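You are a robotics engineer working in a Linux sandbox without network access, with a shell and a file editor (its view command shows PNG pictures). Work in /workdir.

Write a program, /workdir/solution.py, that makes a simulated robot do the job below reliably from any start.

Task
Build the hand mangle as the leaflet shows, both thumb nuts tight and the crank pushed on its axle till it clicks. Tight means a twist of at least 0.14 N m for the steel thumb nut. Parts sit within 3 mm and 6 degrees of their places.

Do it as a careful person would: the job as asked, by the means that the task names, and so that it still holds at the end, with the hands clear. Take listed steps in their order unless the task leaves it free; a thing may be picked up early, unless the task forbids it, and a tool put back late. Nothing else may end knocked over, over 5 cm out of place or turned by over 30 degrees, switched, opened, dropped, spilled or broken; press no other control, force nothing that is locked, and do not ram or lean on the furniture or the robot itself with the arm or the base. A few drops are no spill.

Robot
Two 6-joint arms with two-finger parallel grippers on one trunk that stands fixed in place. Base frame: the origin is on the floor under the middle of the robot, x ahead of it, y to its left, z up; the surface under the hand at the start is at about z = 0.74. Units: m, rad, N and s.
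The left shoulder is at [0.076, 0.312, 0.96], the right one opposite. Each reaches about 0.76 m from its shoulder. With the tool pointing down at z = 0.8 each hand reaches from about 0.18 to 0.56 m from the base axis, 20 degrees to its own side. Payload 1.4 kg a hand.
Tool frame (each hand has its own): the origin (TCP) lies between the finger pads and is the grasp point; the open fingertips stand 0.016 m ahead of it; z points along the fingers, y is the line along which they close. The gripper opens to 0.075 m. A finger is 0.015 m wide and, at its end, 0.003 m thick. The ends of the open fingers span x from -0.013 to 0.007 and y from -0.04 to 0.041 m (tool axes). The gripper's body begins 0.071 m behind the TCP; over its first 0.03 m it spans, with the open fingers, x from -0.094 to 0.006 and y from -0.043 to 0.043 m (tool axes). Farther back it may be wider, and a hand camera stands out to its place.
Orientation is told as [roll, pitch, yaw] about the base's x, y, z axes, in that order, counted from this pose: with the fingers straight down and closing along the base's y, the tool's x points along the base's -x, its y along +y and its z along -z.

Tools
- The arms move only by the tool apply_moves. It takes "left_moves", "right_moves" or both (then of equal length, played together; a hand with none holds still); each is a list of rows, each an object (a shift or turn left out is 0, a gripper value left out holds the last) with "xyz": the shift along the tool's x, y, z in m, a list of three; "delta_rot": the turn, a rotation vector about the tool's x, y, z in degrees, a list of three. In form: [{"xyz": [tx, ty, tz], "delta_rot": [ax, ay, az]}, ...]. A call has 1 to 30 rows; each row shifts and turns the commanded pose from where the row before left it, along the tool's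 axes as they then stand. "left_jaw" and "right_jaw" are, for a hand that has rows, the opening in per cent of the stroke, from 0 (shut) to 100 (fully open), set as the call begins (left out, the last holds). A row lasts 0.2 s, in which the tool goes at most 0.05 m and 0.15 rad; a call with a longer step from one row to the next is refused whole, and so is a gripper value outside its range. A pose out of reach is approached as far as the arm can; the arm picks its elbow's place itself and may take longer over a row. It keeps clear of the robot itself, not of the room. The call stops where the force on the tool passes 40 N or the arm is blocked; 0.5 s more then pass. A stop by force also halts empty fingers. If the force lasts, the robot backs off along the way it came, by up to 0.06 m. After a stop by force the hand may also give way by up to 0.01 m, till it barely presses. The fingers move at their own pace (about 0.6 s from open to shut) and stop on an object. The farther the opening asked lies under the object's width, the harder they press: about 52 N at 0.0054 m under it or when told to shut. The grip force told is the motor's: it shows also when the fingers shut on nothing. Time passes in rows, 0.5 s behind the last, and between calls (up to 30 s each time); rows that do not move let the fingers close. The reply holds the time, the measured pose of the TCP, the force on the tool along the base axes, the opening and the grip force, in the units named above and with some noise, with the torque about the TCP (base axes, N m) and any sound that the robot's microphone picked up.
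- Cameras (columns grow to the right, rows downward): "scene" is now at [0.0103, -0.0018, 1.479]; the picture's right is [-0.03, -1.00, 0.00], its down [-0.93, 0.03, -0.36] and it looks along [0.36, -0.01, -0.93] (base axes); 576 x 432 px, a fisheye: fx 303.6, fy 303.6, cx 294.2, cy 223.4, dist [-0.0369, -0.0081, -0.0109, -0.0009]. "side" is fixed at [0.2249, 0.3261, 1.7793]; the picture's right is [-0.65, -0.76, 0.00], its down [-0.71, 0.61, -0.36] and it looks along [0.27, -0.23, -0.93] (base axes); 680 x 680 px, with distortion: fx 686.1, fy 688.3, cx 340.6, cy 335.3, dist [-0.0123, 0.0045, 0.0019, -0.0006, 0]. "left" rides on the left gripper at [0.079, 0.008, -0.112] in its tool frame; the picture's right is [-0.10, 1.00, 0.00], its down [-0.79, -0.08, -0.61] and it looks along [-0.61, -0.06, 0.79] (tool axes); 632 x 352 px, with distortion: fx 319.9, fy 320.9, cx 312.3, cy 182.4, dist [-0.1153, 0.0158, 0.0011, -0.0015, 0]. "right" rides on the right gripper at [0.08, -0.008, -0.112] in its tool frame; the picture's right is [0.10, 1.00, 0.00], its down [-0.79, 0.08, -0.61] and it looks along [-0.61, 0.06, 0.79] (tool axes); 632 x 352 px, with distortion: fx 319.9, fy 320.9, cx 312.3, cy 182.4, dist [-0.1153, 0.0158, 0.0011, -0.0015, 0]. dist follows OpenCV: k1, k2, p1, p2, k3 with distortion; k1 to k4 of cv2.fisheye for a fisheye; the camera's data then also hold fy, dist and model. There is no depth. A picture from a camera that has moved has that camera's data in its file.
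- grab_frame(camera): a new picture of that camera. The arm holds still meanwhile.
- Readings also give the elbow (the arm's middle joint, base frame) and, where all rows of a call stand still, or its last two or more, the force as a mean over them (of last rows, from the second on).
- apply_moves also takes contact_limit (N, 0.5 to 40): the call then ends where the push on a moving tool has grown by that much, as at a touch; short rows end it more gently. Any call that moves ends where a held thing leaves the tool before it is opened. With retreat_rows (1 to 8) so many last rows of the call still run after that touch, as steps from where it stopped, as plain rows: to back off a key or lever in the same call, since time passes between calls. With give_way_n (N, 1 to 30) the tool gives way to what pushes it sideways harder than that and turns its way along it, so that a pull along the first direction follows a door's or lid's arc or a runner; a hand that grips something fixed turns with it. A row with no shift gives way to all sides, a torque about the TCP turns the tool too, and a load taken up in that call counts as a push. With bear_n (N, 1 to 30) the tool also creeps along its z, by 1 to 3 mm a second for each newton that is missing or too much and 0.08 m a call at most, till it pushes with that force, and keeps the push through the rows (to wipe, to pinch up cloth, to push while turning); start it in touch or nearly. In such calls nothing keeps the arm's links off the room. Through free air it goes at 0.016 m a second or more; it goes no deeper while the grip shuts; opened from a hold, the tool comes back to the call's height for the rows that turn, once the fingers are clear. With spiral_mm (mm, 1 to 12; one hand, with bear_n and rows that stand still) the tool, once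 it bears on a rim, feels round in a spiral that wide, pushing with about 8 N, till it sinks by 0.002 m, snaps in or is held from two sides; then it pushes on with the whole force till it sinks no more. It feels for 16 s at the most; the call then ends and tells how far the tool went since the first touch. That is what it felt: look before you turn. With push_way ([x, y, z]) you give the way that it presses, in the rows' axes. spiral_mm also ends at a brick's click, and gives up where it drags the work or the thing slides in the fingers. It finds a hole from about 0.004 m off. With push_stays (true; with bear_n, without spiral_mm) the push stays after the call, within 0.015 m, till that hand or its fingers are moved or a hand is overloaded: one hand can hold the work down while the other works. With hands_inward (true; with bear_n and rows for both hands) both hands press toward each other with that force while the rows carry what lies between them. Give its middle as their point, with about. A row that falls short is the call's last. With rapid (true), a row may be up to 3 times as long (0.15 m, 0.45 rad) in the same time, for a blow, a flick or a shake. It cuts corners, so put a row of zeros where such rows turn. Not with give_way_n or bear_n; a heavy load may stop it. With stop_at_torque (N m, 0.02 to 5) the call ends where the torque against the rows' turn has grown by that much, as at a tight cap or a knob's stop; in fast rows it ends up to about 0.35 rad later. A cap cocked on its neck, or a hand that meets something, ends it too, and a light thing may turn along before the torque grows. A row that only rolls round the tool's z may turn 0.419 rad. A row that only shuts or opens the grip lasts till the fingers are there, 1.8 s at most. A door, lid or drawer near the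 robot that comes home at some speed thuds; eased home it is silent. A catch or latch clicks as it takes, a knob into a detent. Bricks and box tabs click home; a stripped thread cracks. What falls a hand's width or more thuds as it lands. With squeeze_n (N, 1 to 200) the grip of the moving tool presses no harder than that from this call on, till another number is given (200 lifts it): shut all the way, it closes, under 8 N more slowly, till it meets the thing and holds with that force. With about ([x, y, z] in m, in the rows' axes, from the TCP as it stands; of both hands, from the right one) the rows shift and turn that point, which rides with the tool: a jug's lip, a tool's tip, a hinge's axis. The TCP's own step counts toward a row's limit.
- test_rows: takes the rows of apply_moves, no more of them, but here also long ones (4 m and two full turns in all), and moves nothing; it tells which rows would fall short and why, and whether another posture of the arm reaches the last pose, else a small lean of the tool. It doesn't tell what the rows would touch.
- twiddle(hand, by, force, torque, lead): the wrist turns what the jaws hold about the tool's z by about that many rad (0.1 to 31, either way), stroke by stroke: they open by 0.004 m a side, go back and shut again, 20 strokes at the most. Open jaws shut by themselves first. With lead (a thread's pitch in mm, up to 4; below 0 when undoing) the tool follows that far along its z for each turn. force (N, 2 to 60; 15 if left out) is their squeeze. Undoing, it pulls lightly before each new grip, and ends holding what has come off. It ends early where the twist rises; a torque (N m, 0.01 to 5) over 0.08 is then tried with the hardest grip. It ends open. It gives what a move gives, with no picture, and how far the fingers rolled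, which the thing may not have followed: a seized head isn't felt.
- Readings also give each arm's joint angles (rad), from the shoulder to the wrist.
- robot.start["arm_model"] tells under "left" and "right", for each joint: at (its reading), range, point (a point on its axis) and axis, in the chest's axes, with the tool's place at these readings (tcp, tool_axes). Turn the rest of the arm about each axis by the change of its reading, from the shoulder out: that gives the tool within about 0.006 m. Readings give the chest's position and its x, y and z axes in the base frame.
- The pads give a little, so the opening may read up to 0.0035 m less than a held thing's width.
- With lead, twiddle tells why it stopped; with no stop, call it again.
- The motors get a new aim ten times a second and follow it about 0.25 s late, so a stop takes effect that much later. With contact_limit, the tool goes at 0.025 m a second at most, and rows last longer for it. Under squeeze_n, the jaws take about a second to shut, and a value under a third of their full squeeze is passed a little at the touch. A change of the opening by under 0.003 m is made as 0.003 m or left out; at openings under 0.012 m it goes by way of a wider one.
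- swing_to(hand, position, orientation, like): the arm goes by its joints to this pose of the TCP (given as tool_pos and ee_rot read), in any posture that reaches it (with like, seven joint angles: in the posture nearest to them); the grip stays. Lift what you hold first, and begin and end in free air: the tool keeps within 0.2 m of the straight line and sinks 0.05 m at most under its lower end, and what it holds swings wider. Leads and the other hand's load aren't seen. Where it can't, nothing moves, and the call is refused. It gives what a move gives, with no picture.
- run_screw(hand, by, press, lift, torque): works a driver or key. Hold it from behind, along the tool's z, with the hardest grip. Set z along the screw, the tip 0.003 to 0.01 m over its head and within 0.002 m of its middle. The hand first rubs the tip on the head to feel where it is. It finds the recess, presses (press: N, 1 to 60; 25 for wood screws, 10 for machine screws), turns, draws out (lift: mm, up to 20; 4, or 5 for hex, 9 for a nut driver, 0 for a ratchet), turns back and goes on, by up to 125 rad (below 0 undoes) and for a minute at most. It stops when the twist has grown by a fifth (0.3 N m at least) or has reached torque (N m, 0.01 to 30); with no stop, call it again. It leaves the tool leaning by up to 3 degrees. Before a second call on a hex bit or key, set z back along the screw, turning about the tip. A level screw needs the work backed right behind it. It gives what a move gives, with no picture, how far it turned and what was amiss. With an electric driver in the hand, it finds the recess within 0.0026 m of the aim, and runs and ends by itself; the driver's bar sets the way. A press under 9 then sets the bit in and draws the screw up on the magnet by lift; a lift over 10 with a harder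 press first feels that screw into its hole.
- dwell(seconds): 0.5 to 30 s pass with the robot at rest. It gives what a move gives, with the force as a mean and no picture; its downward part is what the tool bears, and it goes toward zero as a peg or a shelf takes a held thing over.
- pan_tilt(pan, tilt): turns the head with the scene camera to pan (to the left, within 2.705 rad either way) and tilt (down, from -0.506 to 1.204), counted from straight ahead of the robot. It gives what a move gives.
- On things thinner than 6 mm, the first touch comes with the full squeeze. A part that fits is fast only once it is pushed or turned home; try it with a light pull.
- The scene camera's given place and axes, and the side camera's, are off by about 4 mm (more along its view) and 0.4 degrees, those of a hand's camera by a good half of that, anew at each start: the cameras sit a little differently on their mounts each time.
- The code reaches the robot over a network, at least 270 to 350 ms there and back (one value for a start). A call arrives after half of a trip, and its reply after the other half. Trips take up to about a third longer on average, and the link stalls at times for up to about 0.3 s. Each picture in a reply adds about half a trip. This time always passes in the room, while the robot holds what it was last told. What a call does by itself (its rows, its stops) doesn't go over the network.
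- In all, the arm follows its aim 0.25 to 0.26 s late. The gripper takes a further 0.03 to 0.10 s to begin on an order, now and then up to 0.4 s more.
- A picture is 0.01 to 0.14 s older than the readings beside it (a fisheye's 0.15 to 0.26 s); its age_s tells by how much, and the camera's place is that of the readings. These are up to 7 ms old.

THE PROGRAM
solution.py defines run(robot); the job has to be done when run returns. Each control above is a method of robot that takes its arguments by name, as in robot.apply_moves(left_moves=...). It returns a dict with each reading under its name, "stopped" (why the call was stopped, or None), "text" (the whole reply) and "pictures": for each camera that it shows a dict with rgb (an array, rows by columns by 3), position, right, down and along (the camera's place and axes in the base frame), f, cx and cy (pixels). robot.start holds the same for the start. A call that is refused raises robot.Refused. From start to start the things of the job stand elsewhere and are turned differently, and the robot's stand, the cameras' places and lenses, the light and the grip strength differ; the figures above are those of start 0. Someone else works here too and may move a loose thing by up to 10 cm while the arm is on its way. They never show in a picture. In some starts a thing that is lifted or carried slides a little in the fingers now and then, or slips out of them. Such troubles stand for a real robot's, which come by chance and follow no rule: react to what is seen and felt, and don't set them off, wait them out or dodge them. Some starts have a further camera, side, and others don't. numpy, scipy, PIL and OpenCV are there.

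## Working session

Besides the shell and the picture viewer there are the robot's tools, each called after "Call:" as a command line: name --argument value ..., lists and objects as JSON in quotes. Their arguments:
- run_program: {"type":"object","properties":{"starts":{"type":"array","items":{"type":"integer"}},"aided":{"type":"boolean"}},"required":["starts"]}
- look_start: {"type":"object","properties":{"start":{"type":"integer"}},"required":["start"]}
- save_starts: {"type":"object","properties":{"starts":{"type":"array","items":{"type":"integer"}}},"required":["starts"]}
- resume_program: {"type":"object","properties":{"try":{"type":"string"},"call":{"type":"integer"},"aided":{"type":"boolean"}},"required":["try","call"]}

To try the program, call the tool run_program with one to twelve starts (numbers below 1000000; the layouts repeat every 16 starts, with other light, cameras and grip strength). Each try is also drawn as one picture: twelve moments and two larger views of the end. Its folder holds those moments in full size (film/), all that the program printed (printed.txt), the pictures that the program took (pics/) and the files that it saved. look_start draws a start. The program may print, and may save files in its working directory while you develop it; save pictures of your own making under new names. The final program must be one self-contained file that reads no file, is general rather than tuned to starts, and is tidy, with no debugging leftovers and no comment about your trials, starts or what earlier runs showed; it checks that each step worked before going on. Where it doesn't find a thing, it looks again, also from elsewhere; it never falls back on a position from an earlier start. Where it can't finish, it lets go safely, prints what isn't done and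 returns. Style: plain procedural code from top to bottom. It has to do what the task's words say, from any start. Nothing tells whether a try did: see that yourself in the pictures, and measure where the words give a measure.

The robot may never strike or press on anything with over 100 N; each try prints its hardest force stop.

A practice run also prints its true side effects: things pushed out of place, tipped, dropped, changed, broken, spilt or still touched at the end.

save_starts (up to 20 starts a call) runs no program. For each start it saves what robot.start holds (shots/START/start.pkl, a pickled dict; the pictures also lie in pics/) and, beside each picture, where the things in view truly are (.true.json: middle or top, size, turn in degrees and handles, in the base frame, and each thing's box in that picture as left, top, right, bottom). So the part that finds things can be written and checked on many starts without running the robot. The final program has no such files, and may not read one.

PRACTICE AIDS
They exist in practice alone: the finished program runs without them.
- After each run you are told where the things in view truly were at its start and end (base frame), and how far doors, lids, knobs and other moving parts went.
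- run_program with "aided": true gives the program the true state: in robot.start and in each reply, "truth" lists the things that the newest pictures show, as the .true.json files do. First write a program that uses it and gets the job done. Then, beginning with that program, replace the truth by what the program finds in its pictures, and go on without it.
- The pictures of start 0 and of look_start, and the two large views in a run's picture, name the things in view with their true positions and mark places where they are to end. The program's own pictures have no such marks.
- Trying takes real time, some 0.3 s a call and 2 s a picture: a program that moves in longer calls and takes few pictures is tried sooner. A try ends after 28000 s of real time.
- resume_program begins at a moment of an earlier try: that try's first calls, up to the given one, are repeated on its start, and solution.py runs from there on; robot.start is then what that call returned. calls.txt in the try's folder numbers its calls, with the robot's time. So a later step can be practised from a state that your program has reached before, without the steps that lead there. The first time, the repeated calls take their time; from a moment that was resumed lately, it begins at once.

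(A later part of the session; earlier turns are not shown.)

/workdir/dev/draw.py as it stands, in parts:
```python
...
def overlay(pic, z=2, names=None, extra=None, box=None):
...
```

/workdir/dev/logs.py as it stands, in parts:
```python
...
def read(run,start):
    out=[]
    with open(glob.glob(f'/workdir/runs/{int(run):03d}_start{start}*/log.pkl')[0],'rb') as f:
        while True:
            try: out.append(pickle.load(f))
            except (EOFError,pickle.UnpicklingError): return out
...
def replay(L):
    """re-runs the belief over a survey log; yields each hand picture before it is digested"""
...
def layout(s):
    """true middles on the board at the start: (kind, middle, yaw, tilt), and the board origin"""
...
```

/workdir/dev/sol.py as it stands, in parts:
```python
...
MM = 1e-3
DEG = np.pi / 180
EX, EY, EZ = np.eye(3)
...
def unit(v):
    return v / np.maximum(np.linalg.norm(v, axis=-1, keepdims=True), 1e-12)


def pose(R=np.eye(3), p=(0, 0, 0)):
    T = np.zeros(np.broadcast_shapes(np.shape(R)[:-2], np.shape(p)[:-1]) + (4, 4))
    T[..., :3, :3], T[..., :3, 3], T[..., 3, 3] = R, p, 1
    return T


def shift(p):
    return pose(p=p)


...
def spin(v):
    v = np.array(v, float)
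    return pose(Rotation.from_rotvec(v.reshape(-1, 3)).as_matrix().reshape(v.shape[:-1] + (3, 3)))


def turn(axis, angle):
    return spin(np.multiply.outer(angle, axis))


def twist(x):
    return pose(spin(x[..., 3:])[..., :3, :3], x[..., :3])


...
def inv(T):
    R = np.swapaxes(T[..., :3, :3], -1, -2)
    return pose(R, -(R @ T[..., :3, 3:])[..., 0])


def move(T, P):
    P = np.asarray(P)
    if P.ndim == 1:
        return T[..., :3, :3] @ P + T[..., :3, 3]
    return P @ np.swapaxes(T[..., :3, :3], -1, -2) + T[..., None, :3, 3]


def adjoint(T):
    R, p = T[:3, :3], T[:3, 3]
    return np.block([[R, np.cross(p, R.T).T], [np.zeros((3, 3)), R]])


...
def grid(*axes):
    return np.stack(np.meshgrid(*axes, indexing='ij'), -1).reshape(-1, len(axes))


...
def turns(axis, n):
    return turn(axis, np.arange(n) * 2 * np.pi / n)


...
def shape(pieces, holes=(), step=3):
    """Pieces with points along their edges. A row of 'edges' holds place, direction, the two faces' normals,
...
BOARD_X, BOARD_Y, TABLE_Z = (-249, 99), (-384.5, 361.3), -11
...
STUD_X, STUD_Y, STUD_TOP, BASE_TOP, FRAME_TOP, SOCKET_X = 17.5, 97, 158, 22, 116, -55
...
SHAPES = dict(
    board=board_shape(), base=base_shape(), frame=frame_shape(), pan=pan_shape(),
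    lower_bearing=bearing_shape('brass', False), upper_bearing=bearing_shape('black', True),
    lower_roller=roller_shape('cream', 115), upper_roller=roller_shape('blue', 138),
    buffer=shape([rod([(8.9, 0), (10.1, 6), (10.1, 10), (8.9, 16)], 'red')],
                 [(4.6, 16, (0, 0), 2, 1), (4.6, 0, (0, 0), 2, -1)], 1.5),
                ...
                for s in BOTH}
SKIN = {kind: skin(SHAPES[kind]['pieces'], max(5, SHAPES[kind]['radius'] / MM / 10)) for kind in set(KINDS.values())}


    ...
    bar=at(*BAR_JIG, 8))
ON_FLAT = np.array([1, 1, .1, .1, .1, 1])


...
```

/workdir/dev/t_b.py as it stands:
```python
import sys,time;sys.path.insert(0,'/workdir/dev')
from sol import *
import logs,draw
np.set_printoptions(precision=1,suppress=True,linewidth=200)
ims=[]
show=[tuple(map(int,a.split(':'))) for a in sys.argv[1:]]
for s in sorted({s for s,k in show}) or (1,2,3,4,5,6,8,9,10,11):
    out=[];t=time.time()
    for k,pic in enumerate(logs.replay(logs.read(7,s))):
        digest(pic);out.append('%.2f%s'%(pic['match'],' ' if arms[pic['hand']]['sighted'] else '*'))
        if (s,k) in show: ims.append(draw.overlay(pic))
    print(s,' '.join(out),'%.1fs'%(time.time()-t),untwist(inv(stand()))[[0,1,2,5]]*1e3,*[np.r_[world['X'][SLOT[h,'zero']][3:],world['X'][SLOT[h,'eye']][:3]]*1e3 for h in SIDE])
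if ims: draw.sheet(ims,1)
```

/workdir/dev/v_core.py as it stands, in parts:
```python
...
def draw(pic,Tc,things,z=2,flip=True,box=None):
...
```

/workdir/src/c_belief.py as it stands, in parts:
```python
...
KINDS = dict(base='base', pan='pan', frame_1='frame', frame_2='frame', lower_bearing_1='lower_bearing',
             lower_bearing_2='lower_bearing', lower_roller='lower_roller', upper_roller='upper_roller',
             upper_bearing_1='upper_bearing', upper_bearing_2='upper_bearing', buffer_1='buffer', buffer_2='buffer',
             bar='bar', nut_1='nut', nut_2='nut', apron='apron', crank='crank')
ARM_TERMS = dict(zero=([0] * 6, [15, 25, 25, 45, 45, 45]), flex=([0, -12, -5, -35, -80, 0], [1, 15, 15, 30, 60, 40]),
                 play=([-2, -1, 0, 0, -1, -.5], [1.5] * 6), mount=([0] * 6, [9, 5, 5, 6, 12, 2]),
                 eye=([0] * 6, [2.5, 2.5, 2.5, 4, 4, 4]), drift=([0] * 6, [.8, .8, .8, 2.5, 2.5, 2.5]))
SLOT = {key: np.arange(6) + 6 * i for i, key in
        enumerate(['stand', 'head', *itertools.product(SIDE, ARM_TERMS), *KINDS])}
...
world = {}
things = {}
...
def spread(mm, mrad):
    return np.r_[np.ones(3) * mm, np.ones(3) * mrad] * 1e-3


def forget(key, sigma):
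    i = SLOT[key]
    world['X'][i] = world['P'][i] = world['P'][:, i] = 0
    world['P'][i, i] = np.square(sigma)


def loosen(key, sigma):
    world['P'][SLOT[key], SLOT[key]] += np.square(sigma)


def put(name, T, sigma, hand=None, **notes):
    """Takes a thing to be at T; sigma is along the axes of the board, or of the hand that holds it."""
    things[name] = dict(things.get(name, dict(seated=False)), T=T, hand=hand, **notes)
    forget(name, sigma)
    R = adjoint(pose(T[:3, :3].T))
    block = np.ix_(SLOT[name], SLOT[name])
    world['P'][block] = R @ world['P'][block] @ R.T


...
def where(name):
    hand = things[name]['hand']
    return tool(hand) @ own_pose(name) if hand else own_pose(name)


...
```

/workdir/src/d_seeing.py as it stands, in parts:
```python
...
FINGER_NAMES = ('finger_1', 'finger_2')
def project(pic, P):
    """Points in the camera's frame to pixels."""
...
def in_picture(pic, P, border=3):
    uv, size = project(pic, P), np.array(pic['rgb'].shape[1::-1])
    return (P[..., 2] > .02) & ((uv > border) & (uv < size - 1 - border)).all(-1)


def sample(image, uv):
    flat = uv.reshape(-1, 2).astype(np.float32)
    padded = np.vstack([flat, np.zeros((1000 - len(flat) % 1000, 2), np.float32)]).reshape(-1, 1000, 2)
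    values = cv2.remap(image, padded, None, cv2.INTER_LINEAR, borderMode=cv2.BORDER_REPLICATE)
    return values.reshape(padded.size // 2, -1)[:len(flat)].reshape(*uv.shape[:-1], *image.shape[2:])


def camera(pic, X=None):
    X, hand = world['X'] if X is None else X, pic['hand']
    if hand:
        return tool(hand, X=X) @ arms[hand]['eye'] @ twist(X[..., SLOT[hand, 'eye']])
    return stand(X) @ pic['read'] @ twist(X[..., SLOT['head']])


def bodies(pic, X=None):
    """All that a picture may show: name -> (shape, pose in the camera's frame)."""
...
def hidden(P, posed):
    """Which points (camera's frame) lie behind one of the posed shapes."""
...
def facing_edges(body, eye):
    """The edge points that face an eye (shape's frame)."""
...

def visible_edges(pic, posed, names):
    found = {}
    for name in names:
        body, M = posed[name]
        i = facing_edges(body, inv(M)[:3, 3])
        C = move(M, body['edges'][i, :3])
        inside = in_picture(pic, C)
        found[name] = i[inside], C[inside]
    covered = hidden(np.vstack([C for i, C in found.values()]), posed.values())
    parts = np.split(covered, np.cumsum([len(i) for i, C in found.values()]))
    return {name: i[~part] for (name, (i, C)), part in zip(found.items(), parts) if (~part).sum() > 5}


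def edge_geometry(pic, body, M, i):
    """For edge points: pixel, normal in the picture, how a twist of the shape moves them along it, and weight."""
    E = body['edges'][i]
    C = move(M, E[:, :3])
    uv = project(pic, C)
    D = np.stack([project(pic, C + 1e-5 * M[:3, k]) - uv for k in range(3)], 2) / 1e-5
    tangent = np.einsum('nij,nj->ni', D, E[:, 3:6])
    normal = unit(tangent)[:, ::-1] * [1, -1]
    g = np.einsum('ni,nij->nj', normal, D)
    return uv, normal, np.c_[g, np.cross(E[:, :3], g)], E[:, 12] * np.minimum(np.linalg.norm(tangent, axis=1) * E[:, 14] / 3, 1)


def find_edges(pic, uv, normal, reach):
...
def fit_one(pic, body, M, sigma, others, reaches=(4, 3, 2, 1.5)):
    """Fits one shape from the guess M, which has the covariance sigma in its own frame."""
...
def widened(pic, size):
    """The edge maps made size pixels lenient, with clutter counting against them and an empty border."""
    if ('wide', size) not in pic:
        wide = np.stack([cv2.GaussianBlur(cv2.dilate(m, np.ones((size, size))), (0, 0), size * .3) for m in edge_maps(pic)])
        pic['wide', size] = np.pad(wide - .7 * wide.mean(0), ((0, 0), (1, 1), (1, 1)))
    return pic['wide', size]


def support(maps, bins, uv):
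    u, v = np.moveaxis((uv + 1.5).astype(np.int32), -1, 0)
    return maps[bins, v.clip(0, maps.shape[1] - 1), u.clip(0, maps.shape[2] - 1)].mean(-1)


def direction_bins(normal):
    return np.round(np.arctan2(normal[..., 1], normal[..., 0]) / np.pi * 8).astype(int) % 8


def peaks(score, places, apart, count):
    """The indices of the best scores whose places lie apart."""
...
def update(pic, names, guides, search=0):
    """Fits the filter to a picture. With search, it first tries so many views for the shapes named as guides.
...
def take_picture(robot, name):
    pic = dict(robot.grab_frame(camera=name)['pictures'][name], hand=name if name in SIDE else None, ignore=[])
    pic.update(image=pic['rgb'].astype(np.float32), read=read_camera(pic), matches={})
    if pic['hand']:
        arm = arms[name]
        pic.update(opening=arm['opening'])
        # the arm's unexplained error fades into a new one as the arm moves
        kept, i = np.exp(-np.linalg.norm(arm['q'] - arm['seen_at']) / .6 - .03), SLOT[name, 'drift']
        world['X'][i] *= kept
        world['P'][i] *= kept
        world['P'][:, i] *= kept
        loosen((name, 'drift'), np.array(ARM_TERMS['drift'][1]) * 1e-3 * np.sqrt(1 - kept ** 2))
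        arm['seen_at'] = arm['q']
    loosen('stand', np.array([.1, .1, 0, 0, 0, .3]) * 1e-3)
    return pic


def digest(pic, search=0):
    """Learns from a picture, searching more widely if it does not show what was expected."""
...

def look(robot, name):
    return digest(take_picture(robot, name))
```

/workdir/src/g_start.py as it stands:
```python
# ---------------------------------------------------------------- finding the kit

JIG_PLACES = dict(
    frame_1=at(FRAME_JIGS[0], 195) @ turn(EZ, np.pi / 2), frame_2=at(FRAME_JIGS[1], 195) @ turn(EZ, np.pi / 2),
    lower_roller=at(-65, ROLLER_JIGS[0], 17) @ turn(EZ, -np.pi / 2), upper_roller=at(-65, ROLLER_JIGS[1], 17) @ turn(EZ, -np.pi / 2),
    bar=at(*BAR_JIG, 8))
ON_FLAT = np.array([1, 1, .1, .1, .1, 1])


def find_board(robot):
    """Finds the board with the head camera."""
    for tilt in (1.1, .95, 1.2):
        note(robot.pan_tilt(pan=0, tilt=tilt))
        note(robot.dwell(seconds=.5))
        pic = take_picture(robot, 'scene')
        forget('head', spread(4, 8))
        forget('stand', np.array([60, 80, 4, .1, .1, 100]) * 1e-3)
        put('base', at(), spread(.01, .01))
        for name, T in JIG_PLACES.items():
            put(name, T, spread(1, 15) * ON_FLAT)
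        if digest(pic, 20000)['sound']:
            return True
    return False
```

View /workdir/start0/pics/000_side.png

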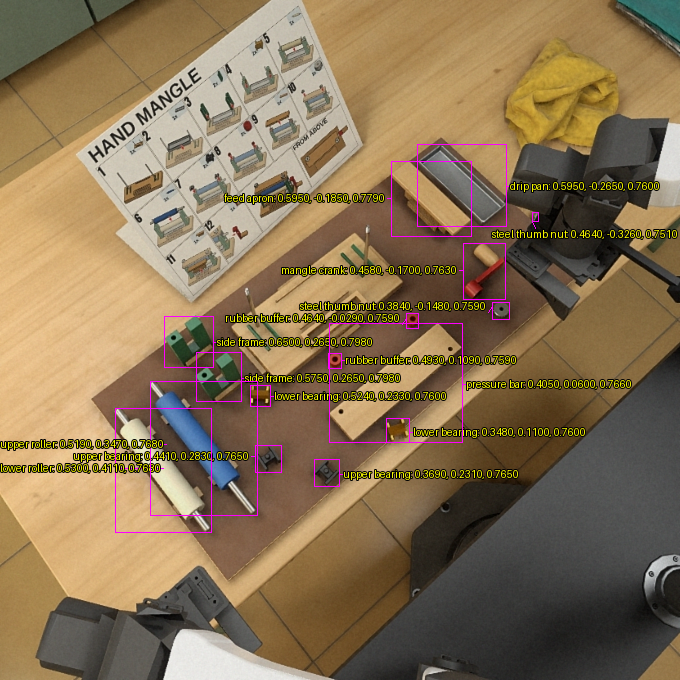

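```bash
cd /workdir && ./mk >/dev/null; python3 - <<'E'
import sys;sys.path.insert(0,'dev')
import logs,numpy as np
for s in range(16):
    L,o=logs.layout(s)
    print(s,np.round(o,3),'; '.join(f"{k.replace('_bearing','')} {p[0]*1e3:.0f},{p[1]*1e3:.0f},{p[2]*1e3:.0f} y{y:.0f}"+(f" t{t:.0f}" if t else '') for k,p,y,t in sorted(L,key=lambda r:r[0]) if k not in('bar','frame','lower_roller','upper_roller')))
E
python3 dev/t_b.py 2:3 2:5 2:6
```

```text
0 [0.595 0.07  0.751] apron 0,-255,28 y0; buffer -102,39,8 y-171; buffer -131,-99,8 y147; crank -137,-240,12 y-90 t90; lower -71,163,9 y48; lower -247,40,9 y-114; nut -211,-218,8 y179; nut -131,-396,0 y-114 t53; pan 0,-335,9 y0; upper -226,161,14 y-175; upper -154,213,14 y85
1 [ 0.595 -0.03   0.751] apron -3,-203,28 y163; buffer -167,-315,8 y119; buffer 59,-405,-3 y138; crank -137,-240,12 y-90 t90; lower -262,119,5 y104 t42; lower -111,77,9 y-165; nut -129,-369,8 y-27; nut -167,-160,8 y-26; pan 0,-335,9 y0; upper -71,223,14 y47; upper -248,-125,14 y-168
2 [ 0.595 -0.03   0.751] apron 0,-255,28 y0; buffer -118,111,8 y-118; buffer -59,-384,8 y-135; crank -137,-240,12 y-90 t90; lower -261,173,4 y-99 t40; lower -240,253,9 y-58; nut -190,-312,8 y61; nut -267,-280,1 y94 t90; pan 94,-350,9 y-26; upper -266,-13,7 y8 t29; upper -263,-62,8 y53 t34
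3 [0.545 0.02  0.751] apron 97,-312,28 y41; buffer -249,58,8 y68; buffer -279,-169,-3 y68 t180; crank -137,-240,12 y-90 t90; lower -60,184,9 y82; lower -233,303,9 y-64; nut -154,-369,8 y50; nut -75,-176,8 y-5; pan -34,-371,9 y99; upper -123,219,14 y-62; upper -107,47,14 y-130
4 [ 0.545 -0.03   0.751] apron 79,-236,28 y89; buffer -117,-96,8 y101; buffer -115,-399,-3 y-16; crank -137,-240,12 y-90 t90; lower -261,87,4 y144 t39; lower -119,72,9 y31; nut -53,-158,8 y94; nut -248,-167,8 y129; pan 86,-362,9 y-172; upper -232,267,14 y82; upper -100,228,14 y-170
5 [0.545 0.02  0.751] apron 0,-255,28 y0; buffer -270,-324,-3 y91; buffer -168,-322,8 y47; crank -137,-240,12 y-90 t90; lower -152,131,9 y9; lower -248,31,9 y176; nut -261,-124,0 y-155 t54; nut -266,-187,1 y-88 t90; pan 62,-363,9 y1; upper -177,204,14 y-7; upper -275,217,3 y26
6 [ 0.595 -0.08   0.751] apron -8,-210,28 y-9; buffer -262,-236,-3 y129; buffer -78,-304,8 y-29; crank -137,-240,12 y-90 t90; lower -122,-93,9 y-164; lower -248,47,9 y-88; nut -188,-400,1 y180 t90; nut -139,-371,8 y175; pan 47,-374,9 y-147; upper -88,217,14 y-89; upper -131,37,14 y18
7 [0.545 0.02  0.751] apron 0,-255,28 y0; buffer -150,-148,8 y-1; buffer -204,-271,8 y14; crank -137,-240,12 y-90 t90; lower -130,88,9 y-150; lower -197,175,9 y12; nut -164,-378,8 y159; nut -65,-203,8 y-69; pan 0,-335,9 y0; upper -132,43,14 y91; upper -247,-58,14 y-26
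8 [0.595 0.07  0.751] apron 29,-195,28 y-23; buffer -140,-95,8 y176; buffer -243,-281,8 y-77; crank -137,-240,12 y-90 t90; lower -247,29,9 y134; lower -270,152,-2 y100; nut -266,-62,-3 y-70; nut -180,-344,8 y-76; pan -39,-364,9 y-158; upper -189,171,14 y-85; upper -263,262,8 y-124 t34
9 [0.545 0.02  0.751] apron 0,-255,28 y0; buffer -116,35,8 y114; buffer -266,-117,-3 y-115; crank -137,-240,12 y-90 t90; lower -235,285,9 y-108; lower -61,189,9 y-121; nut -112,-101,8 y-38; nut -266,-372,-3 y99; pan -31,-335,9 y-4; upper -259,160,8 y-90 t50; upper -249,235,14 y-160
10 [0.545 0.02  0.751] apron 0,-255,28 y0; buffer -265,-91,-2 y97 t82; buffer -270,29,-3 y142; crank -137,-240,12 y-90 t90; lower -110,-27,9 y6; lower -235,308,9 y13; nut -263,-286,0 y52 t45; nut -151,-349,8 y18; pan 20,-367,9 y35; upper -244,117,14 y3; upper -246,-165,14 y6
11 [ 0.545 -0.03   0.751] apron 0,-255,28 y0; buffer -141,-329,8 y-2; buffer -261,-95,-3 y-145; crank -137,-240,12 y-90 t90; lower -62,212,9 y18; lower -266,37,-2 y6; nut -264,-293,0 y100 t45; nut -135,-121,8 y166; pan 3,-375,9 y-76; upper -269,173,7 y-133 t29; upper -108,32,14 y-131
12 [0.595 0.07  0.751] apron 0,-255,28 y0; buffer -133,96,8 y-99; buffer -172,-400,-2 y-162 t82; crank -137,-240,12 y-90 t90; lower -246,190,9 y-99; lower -198,179,9 y-58; nut -213,-345,8 y170; nut -143,-348,8 y120; pan 42,-377,9 y-125; upper -264,56,8 y-142 t34; upper -249,-59,14 y174
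13 [0.545 0.07  0.751] apron 0,-255,28 y0; buffer -239,-254,8 y18; buffer -97,-172,8 y-16; crank -137,-240,12 y-90 t90; lower -114,19,9 y-85; lower -131,-48,9 y-118; nut -131,-335,8 y-71; nut -207,-203,8 y152; pan 10,-349,9 y-166; upper -159,223,14 y-149; upper -263,46,8 y148 t34
14 [ 0.595 -0.03   0.751] apron -13,-184,28 y5; buffer -112,101,8 y173; buffer -226,-201,8 y31; crank -137,-240,12 y-90 t90; lower -269,117,3 y39 t27; lower -126,-60,9 y-88; nut -265,-119,0 y119 t45; nut -96,-337,8 y-80; pan 67,-354,9 y-160; upper -236,210,14 y-7; upper -262,262,8 y-102 t34
15 [0.545 0.02  0.751] apron 0,-255,28 y0; buffer -114,-334,8 y-56; buffer -271,-287,-2 y61 t98; crank -137,-240,12 y-90 t90; lower -260,269,5 y-153 t44; lower -244,225,9 y-38; nut -213,-402,-3 y109; nut -170,-339,8 y-94; pan 0,-335,9 y0; upper -121,48,14 y173; upper -269,-29,3 y-7
2 0.71  0.80  0.70  0.76  0.73* 0.70* 0.71* 0.59* 0.64* 0.72  7.0s [598.8 -26.1 751.6   0.8] [  3.1  50.6 -14.5   1.2   3.1   0.2] [ 15.3 -29.4   4.7   0.7   0.6   1.6]
```

View /workdir/v/a.png

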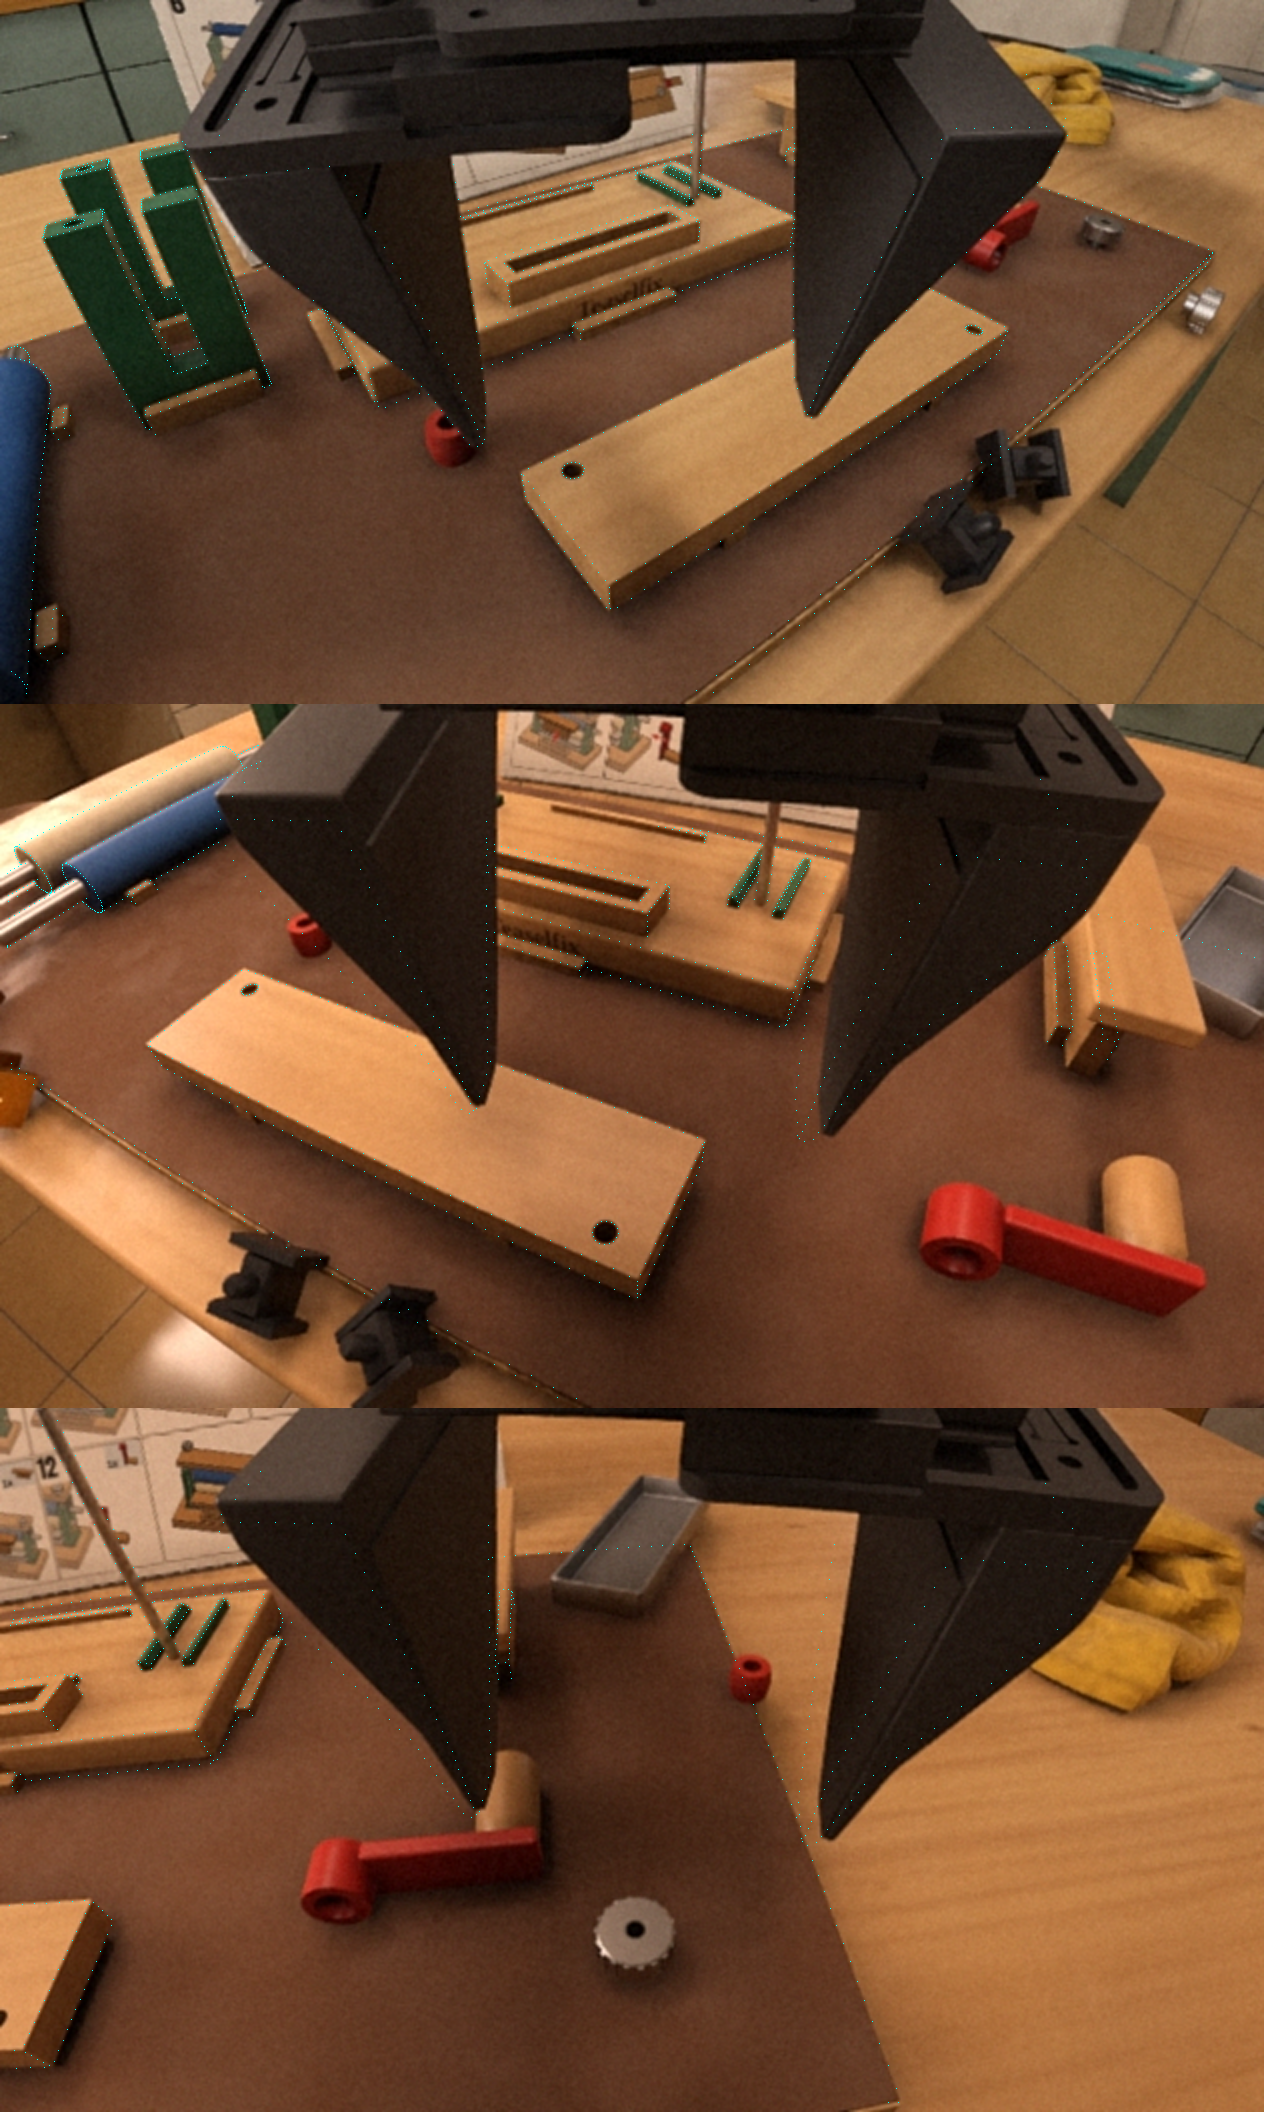

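```bash
cd /workdir && python3 - <<'E'
import re
p='src/d_seeing.py';s=open(p).read()
s=s.replace("""    g = np.einsum('ni,nij->nj', normal, D)
    return uv, normal, np.c_[g, np.cross(E[:, :3], g)], E[:, 12] * np.minimum(np.linalg.norm(tangent, axis=1) * E[:, 14] / 3, 1)
""","""    g = np.einsum('ni,nij->nj', normal, D)
    weight = edge_weight(E, inv(M)[:3, 3]) * np.minimum(np.linalg.norm(tangent, axis=1) * E[:, 14] / 3, 1)
    return uv, normal, np.c_[g, np.cross(E[:, :3], g)], weight
""")
s=s.replace('''def visible_edges(pic''','''def edge_weight(E, eye):
    """An outline counts for more than an edge between two faces in view."""
    ray = eye - E[:, :3]
    return E[:, 12] * np.where(np.minimum((ray * E[:, 6:9]).sum(1), (ray * E[:, 9:12]).sum(1)) > 0, .5, 1)


def visible_edges(pic''')
s=s.replace("""    loosen('stand', np.array([.1, .1, 0, 0, 0, .3]) * 1e-3)
    return pic
""","""    loosen('stand', np.array([.1, .1, 0, 0, 0, .3]) * 1e-3)
    for thing in things.keys() - {'base'}:
        loosen(thing, spread(.1, 1) * np.where(np.diag(world['P'])[SLOT[thing]] > 0, 1, 0))
    return pic
""")
s=s.replace("""        loosen(thing, spread(.1, 1) * np.where(np.diag(world['P'])[SLOT[thing]] > 0, 1, 0))
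""","""        loosen(thing, spread(.1, 1))
""")
s=s.replace("""

def look(robot, name):
    return digest(take_picture(robot, name))
""","")
open(p,'w').write(s)
p='src/c_belief.py';s=open(p).read()
s=s.replace("eye=([0] * 6, [2.5, 2.5, 2.5, 4, 4, 4])","eye=([0] * 6, [3, 3, 3, 4, 4, 4])")
s=s.replace('''def put(name, T, sigma, hand=None, **notes):
    """Takes a thing to be at T; sigma is along the axes of the board, or of the hand that holds it."""
    things[name] = dict(things.get(name, dict(seated=False)), T=T, hand=hand, **notes)
    forget(name, sigma)
    R = adjoint(pose(T[:3, :3].T))
    block = np.ix_(SLOT[name], SLOT[name])
    world['P'][block] = R @ world['P'][block] @ R.T
''','''def own_doubt(kind, T, sigma):
    """The covariance of a shape's twist, from the spread of its middle along the axes that T is given in."""
    A = adjoint(pose(T[:3, :3].T, SHAPES[kind]['mid']))
    return A @ np.diag(np.square(sigma)) @ A.T


def put(name, T, sigma, hand=None, seated=False):
    """Takes a thing to be at T; sigma is along the axes of the board, or of the hand that holds it."""
    things[name] = dict(T=T, hand=hand, seated=seated)
    forget(name, sigma)
    world['P'][np.ix_(SLOT[name], SLOT[name])] = own_doubt(KINDS[name], T, sigma)
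''')
open(p,'w').write(s)
E
cat > src/d_spotting.py <<'E'
# ---------------------------------------------------------------- spotting things by colour and outline

# Red over green, blue over green and brightness, as logarithms against the board's brown: mean and spread.
COLOURS = dict(
    brown=((0, 0, -.1), (.07, .09, .4)), wood=((-.05, -.14, .5), (.09, .1, .3)), red=((.78, 0, 0), (.2, .16, .6)),
    brass=((.15, -.75, 0), (.16, .27, .6)), black=((-.19, .16, -.9), (.09, .09, .4)),
    steel=((-.24, .18, .3), (.09, .09, .5)), cream=((-.23, .08, .85), (.08, .09, .25)),
    blue=((-.65, .6, 0), (.2, .2, .6)), green=((-.72, -.08, -.3), (.2, .15, .6)))
ON_FLAT = np.array([1, 1, .05, .05, .05, 1])
BEARINGS = unit(np.random.default_rng(0).normal(size=(6000, 3)))
BEARINGS = BEARINGS[peaks(np.zeros(len(BEARINGS)), BEARINGS, .17, 400)]
templates = {}


def evenly(weights, count):
    total = np.cumsum(weights)
    return np.searchsorted(total, (np.arange(count) + .5) / count * total[-1])


def template(kind):
    """For each bearing: points on the shape's visible edges, within its main colour, and just around it."""
    if kind not in templates:
        body, rng, rows = SHAPES[kind], np.random.default_rng(0), []
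        colour, E = body['pieces'][0]['colour'], body['edges']
        main = dict(pieces=[c for c in body['pieces'] if c['colour'] == colour])
        cloud = rng.choice(SKIN[kind], 300) + rng.normal(size=(300, 3)) * 4 * MM
        for eye in body['mid'] + .25 * BEARINGS:
            i = facing_edges(body, eye)
            i = i[~hidden(E[i, :3] - eye, [(body, shift(-eye))])]
            seen_length = E[i, 14] * np.linalg.norm(np.cross(E[i, 3:6], unit(E[i, :3] - eye)), axis=1)
            i = i[evenly(edge_weight(E[i], eye) * seen_length, 56)]
            within, on = (hidden(3 * (cloud - eye), [(b, shift(-eye))]) for b in (main, body))
            rows.append(np.vstack([E[i, :3], cloud[evenly(within, 16)], cloud[evenly(~on, 16)], E[i, 3:6]]))
        H = ConvexHull(body['V'])
        sides = np.diff(H.points[H.simplices], axis=1)
        area = np.linalg.norm(np.cross(sides[:, 0], sides[:, 1]), axis=1)
        templates[kind] = dict(points=np.array(rows, np.float32), colour=colour, feet=H.equations[evenly(area, 200), :3],
                               skin=skin(body['pieces'], max(3, body['radius'] / MM / 8)))
    return templates[kind]


def tint(pic, colour):
    """How likely each pixel is to have that colour rather than the board's or the table's."""
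    if 'shades' not in pic:
        r, g, b = np.log(cv2.GaussianBlur(pic['image'], (0, 0), .8) + 10).transpose(2, 0, 1)
        shades = np.dstack([r - g, b - g, (r + g + b) / 3])
        C = move(inv(camera(pic)), grid(np.arange(-240, 95, 10), np.arange(-375, 355, 10), [0]) * MM)
        C = C[in_picture(pic, C)]
        C = C[~hidden(C, bodies(pic).values())]
        if len(C) > 20:
            world['brown'] = np.median(sample(shades, project(pic, C)), axis=0)
        pic['shades'] = shades - world['brown']
    likely = {name: np.exp(-.5 * (((pic['shades'] - COLOURS[name][0]) / COLOURS[name][1]) ** 2).sum(2))
              for name in {colour, 'brown', 'wood'}}
    return (likely[colour] / (sum(likely.values()) + .02)).astype(np.float32)


def unclaimed(pic, colour, but):
    """The tint of the pixels that no known shape accounts for, bordered like the edge maps."""
    claimed = np.zeros(pic['rgb'].shape[:2], np.uint8)
    for name, (body, M) in bodies(pic).items():
        for c in body['pieces'] if name != but else ():
            C = move(M, np.vstack([c['V'], c['faces'].mean(1)]))
            if (c['colour'] == colour or name == 'palm' or name in FINGER_NAMES) and C[:, 2].min() > 0:
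                cv2.fillConvexPoly(claimed, cv2.convexHull(project(pic, C).clip(-4000, 4000).astype(np.int32)), 1)
    return np.pad(tint(pic, colour) * (1 - cv2.dilate(claimed, np.ones((5, 5)))), 1)[None]


def likeness(pic, kind, M, colours, width):
    """For poses M in the camera's frame: how well edges are found, and the colour within and around the shape."""
    M = M.astype(np.float32)
    rows = template(kind)['points'][((inv(M)[:, :3, 3] - SHAPES[kind]['mid']) @ BEARINGS.T).argmax(1)]
    rows = rows @ M[:, :3, :3].transpose(0, 2, 1)
    C, along = rows[:, :88] + M[:, None, :3, 3], rows[:, 88:]
    normal = (along * C[:, :56, 2:] - C[:, :56] * along[..., 2:])[..., 1::-1] * np.float32([1, -1])
    uv = project(pic, C)
    return (support(widened(pic, width), direction_bins(normal), uv[:, :56]),
            support(colours, 0, uv[:, 56:72]), support(colours, 0, uv[:, 72:]))


def ground_gaps(P):
    """The height of points over table, board or base."""
    x, y = P[..., 0] / MM, P[..., 1] / MM
    on_board = (x > BOARD_X[0]) & (x < BOARD_X[1]) & (y > BOARD_Y[0]) & (y < BOARD_Y[1])
    return P[..., 2] - np.where((x > -75) & (x < 44) & (np.abs(y) < 129), BASE_TOP, np.where(on_board, 0, TABLE_Z)) * MM


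def settled(kind, T, eye, points):
    """The poses T moved along the line of sight until they rest on the ground."""
    sight = move(T, SHAPES[kind]['mid']) - eye
    for _ in range(2):
        T = shift(sight * (ground_gaps(move(T, points)).min(1) / np.maximum(-sight[:, 2], .02))[:, None]) @ T
    return T


def wobble(kind, T):
    """How far a pose is from resting on points all round its middle (m)."""
    P = move(T, template(kind)['skin'])
    gaps, aside = ground_gaps(P), (P - P.mean(0)) @ turns(EZ, 12)[:, :3, 0].T
    return (np.abs(gaps)[:, None] + .5 * np.maximum(-aside, 0)).min(0).max()


def rays_through(pic, uv):
    size = pic['rgb'].shape
    C = np.c_[(uv - [pic['cx'], pic['cy']]) / pic['f'], np.ones(len(uv))]
    for _ in range(6):
        C[:, :2] += (uv.clip(0, size[1::-1]) - project(pic, C)) / pic['f']
    return C


def scattered(pic, kind, colours, count, rng):
    """Resting poses drawn where the picture has the shape's colour, and which of them lie flat."""
    body, view = SHAPES[kind], camera(pic)
    uv = grid(np.arange(2, colours.shape[2] - 2, 2), np.arange(2, colours.shape[1] - 2, 2))
    rays = rays_through(pic, uv) @ view[:3, :3].T
    depth = (view[2, 3] - .01) / np.maximum(-rays[:, 2], 1e-3)
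    spots = view[:3, 3] + rays * depth[:, None]
    blobs = np.stack([cv2.blur(colours[0], (size, size)) for size in (9, 15, 25, 41)])
    level = np.digitize(min(body['radius'], .02) * pic['f'] / depth, (12, 20, 32))
    weight = blobs[level, uv[:, 1] + 1, uv[:, 0] + 1] * (np.abs(spots[:, :2] - [-.04, 0]) < [.27, .52]).all(1) * (depth < .5)
    if weight.max() < .2:
        return None, None
    spots = spots[evenly((weight * (weight > .15)) ** 3 / depth ** -2, count)]
    flat = rng.random(count) < (.35 if body['radius'] < .03 else .9)
    feet = np.where(flat[:, None], rng.choice(template(kind)['feet'], count), unit(rng.normal(size=(count, 3))))
    feet[flat & (rng.random(count) < .5)] = EX if kind == 'crank' else -EZ
    axis = unit(np.cross(feet, -EZ) + 1e-9 * EX)
    R = turn(EZ, rng.uniform(0, 2 * np.pi, count)) @ spin(axis * np.arccos(-feet[:, 2:].clip(-1, 1)))
    anchor = rng.choice(SKIN[kind], count) if body['radius'] > .03 else body['mid']
    return shift(spots) @ R @ shift(-anchor), flat


def bred(pic, kind, view, T, freedom, colours, rng, resting):
    """Breeds poses, each free along the axes it is given in, toward those that look like the picture."""
    body = SHAPES[kind]
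    points = template(kind)['skin']
    points = points[ConvexHull(points).vertices][:60] if resting else None
    for width in (11, 9, 7, 5, 5, 3):
        T = settled(kind, T, view[:3, 3], points) if resting else T
        edges, within, around = np.hstack([likeness(pic, kind, batch, colours, width)
                                           for batch in np.array_split(inv(view) @ T, len(T) // 500 + 1)])
        score = edges + .4 * within - .3 * around + .02 * (freedom[:, 3] < .1)
        mids, size = move(T, body['mid']), body['radius']
        best = peaks(score, np.c_[mids / size, T[:, :3, 2], np.abs(T[:, :3, 0]), freedom[:, 3]], width / 40, 24)
        if width > 3:
            best = np.repeat(best, 50)
            step = width / 3 * np.linalg.norm(mids[best] - view[:3, 3], axis=1)[:, None] / pic['f']
            x = rng.normal(size=(len(best), 6)) * step * np.r_[1, 1, 1, np.ones(3) * 1.5 / size] * freedom[best]
            x[::50] = 0
            T, freedom = shift(mids[best]) @ twist(x) @ shift(-mids[best]) @ T[best], freedom[best]
    return T[best[:8]], freedom[best[:8]]


def judged(pic, name, M, sigma, colours):
    """Fits a thing from the guess M and rates how surely it is there."""
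    kind, others = KINDS[name], {key: item for key, item in bodies(pic).items() if key != name}
    M, match = fit_one(pic, SHAPES[kind], M, sigma, others)
    rows = template(kind)['points'][((inv(M)[:3, 3] - SHAPES[kind]['mid']) @ BEARINGS.T).argmax()]
    C = move(M, rows[:88])
    clear = in_picture(pic, C) & ~hidden(C * .97, others.values())
    values = sample(colours[0], project(pic, C) + 1)
    within, around = (values[part] @ clear[part] / (clear[part].sum() + 1) for part in (slice(56, 72), slice(72, 88)))
    return dict(M=M, match=match, within=within, around=around, shown=clear[:56].mean(),
                score=match + .4 * within - .3 * around + .2 * (clear[:56].mean() - 1))


def spot(pic, name):
    """The likeliest resting places of a thing in a picture, best first."""
    kind, view, rng = KINDS[name], camera(pic), np.random.default_rng(0)
    colours = unclaimed(pic, template(kind)['colour'], name)
    T, flat = scattered(pic, kind, colours, 16000, rng)
    if T is None:
        return []
    found = []
    for T, freedom in zip(*bred(pic, kind, view, T, np.where(flat[:, None], [1, 1, 0, 0, 0, 1], 1.), colours, rng, True)):
        flat = freedom[3] == 0
        sigma = spread(2, 100) * ON_FLAT if flat else spread(2, 100)
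        fit = judged(pic, name, inv(view) @ T, own_doubt(kind, T, sigma), colours)
        T = settled(kind, (view @ fit['M'])[None], view[:3, 3], template(kind)['skin'])[0]
        fit.update(T=T, sigma=sigma, flat=flat, wobble=wobble(kind, T))
        fit['score'] += .05 * flat - min(30 * max(fit['wobble'] - .0015, 0), .15)
        found.append(fit)
    return sorted(found, key=lambda fit: -fit['score'])


E
python3 - <<'E'
p='/workdir/src/e_moving.py';s=open(p).read()
line="SKIN = {kind: skin(SHAPES[kind]['pieces'], max(5, SHAPES[kind]['radius'] / MM / 10)) for kind in set(KINDS.values())}\n"
s=s.replace(line,'');open(p,'w').write(s)
p='/workdir/src/c_belief.py';s=open(p).read()
s=s.replace("ARM_TERMS = dict(",line+"ARM_TERMS = dict(");open(p,'w').write(s)
p='/workdir/src/g_start.py';s=open(p).read()
s=s.replace("ON_FLAT = np.array([1, 1, .1, .1, .1, 1])\n","");open(p,'w').write(s)
E
./mk; python3 dev/t_b.py
cat > dev/t_d.py <<'E'
"""single-picture detection against the truth"""
import sys,time;sys.path.insert(0,'/workdir/dev')
from sol import *
import logs,draw,pickle
np.set_printoptions(precision=1,suppress=True,linewidth=200)
rows=[]
for s in map(int,sys.argv[2:]):
    truth,o=logs.layout(s);t0=time.time()
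    for k,pic in enumerate(logs.replay(logs.read(7,s))):
        digest(pic);added=[]
        for name in KINDS:
            if name in things: continue
            f=spot(pic,name)
            if not f: continue
            b=f[0];kind=KINDS[name];m=move(b['T'],SHAPES[kind]['mid'])
            d,yaw,tilt=min(((np.linalg.norm(m-p),y,t) for kk,p,y,t in truth if kk==kind))
            mytilt=np.arccos(b['T'][2,2].clip(-1,1))/DEG;myyaw=np.arctan2(b['T'][1,0],b['T'][0,0])/DEG
            crop=None
            if b['score']>.45:
                uv=project(pic,move(b['M'],SHAPES[kind]['mid']));r=max(45,SHAPES[kind]['radius']*pic['f']/b['M'][2,3])
                crop=draw.overlay(pic,90/r,['it'],dict(it=(SHAPES[kind],b['M'])),np.r_[uv-r,uv+r])
            rows.append(dict(b,s=s,k=k,kind=kind,d=d,tilt=tilt,mytilt=mytilt,dyaw=(myyaw-yaw+45)%90-45,crop=crop))
            if b['score']>.7: put(name,b['T'],b['sigma']);added.append(name)
        for n in added: del things[n]
    print(s,'%.0fs'%(time.time()-t0),flush=True)
pickle.dump(rows,open(f'/workdir/dev/det{sys.argv[1]}.pkl','wb'))
E
(python3 dev/t_d.py a 2 5 & python3 dev/t_d.py b 9 10; wait)
```

```text
1241 solution.py
1 0.75  0.75  0.66  0.77  0.80  0.80  0.77  0.69  0.74  0.76  3.5s [591.7 -28.1 751.8   4. ] [21.1  7.  38.3 -1.5 -1.2  1.8] [ 22.    9.1 -41.8  -1.6   0.4  -1.3]
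2 0.72  0.80  0.69  0.78  0.74  0.74  0.74  0.59  0.64  0.74  3.6s [597.6 -25.8 751.2   4.4] [  3.5  50.7 -15.1   1.2   3.1   0.2] [ 25.7 -32.9  -6.6   3.1  -1.6   5.4]
3 0.79  0.78  0.70  0.78  0.78  0.75  0.77  0.73  0.75  0.75  5.6s [549.6  25.3 749.6   5.6] [38.5 -8.1  3.4  3.4 -0.7 -0.7] [-57.4  -0.5  70.    4.4  -1.3   0.2]
4 0.81  0.81  0.70  0.80  0.78  0.73  0.73  0.69  0.74  0.78  3.7s [544.6 -31.9 749.8  -2.3] [ -9.3 -24.6  41.5   1.8   0.1   3.8] [ 2.1 -1.4 18.5 -3.1  1.2  2.1]
5 0.76  0.73  0.68  0.78  0.77  0.77  0.67  0.56  0.75  0.73  3.8s [541.3  23.1 750.8   2.4] [-29.7   0.9 -60.5   1.3   1.9   0.6] [ 9.  50.6 31.5  1.   0.6  1.2]
6 0.77  0.80  0.67  0.77  0.79  0.74  0.67  0.71  0.76  0.71  3.9s [603.2 -78.9 750.5  -0.6] [-34.9  27.8 -26.5  -0.4   0.8   0.9] [-16.6   0.7  16.6   0.7  -1.2   2.1]
8 0.72  0.68  0.60  0.75  0.82  0.80  0.77  0.73  0.70  0.73  4.4s [589.2  74.1 749.6   0. ] [ 52.3  39.8 -15.7  -1.4  -0.2  -0.5] [ 47.6 -30.3 -43.2  -1.2  -1.3   0.6]
9 0.69  0.60  0.55  0.67  0.79  0.60  0.70  0.59  0.76  0.67  4.4s [540.8  15.2 751.6  -8.7] [ 21.4 -21.5 -17.7   2.4   0.7   0.2] [55.6 41.6 63.2  1.  -2.8 -2.9]
10 0.72  0.75  0.67  0.76  0.70  0.67  0.67  0.50  0.72  0.79  4.9s [543.6  22.2 750.3  -3.4] [ 51.7 -45.3  15.6   0.3  -2.1   1. ] [-2.6 15.9  3.7 -0.6 -3.2 -2.1]
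11 0.70  0.72  0.62  0.69  0.79  0.74  0.75  0.59  0.68  0.65  4.2s [545.2 -25.1 751.7   0.8] [ 21.5   6.4 -34.2   2.5  -1.   -1.7] [-48.   -7.8  56.9   0.   -1.4  -0.2]
9 47s
2 49s
10 45s
5 47s
```

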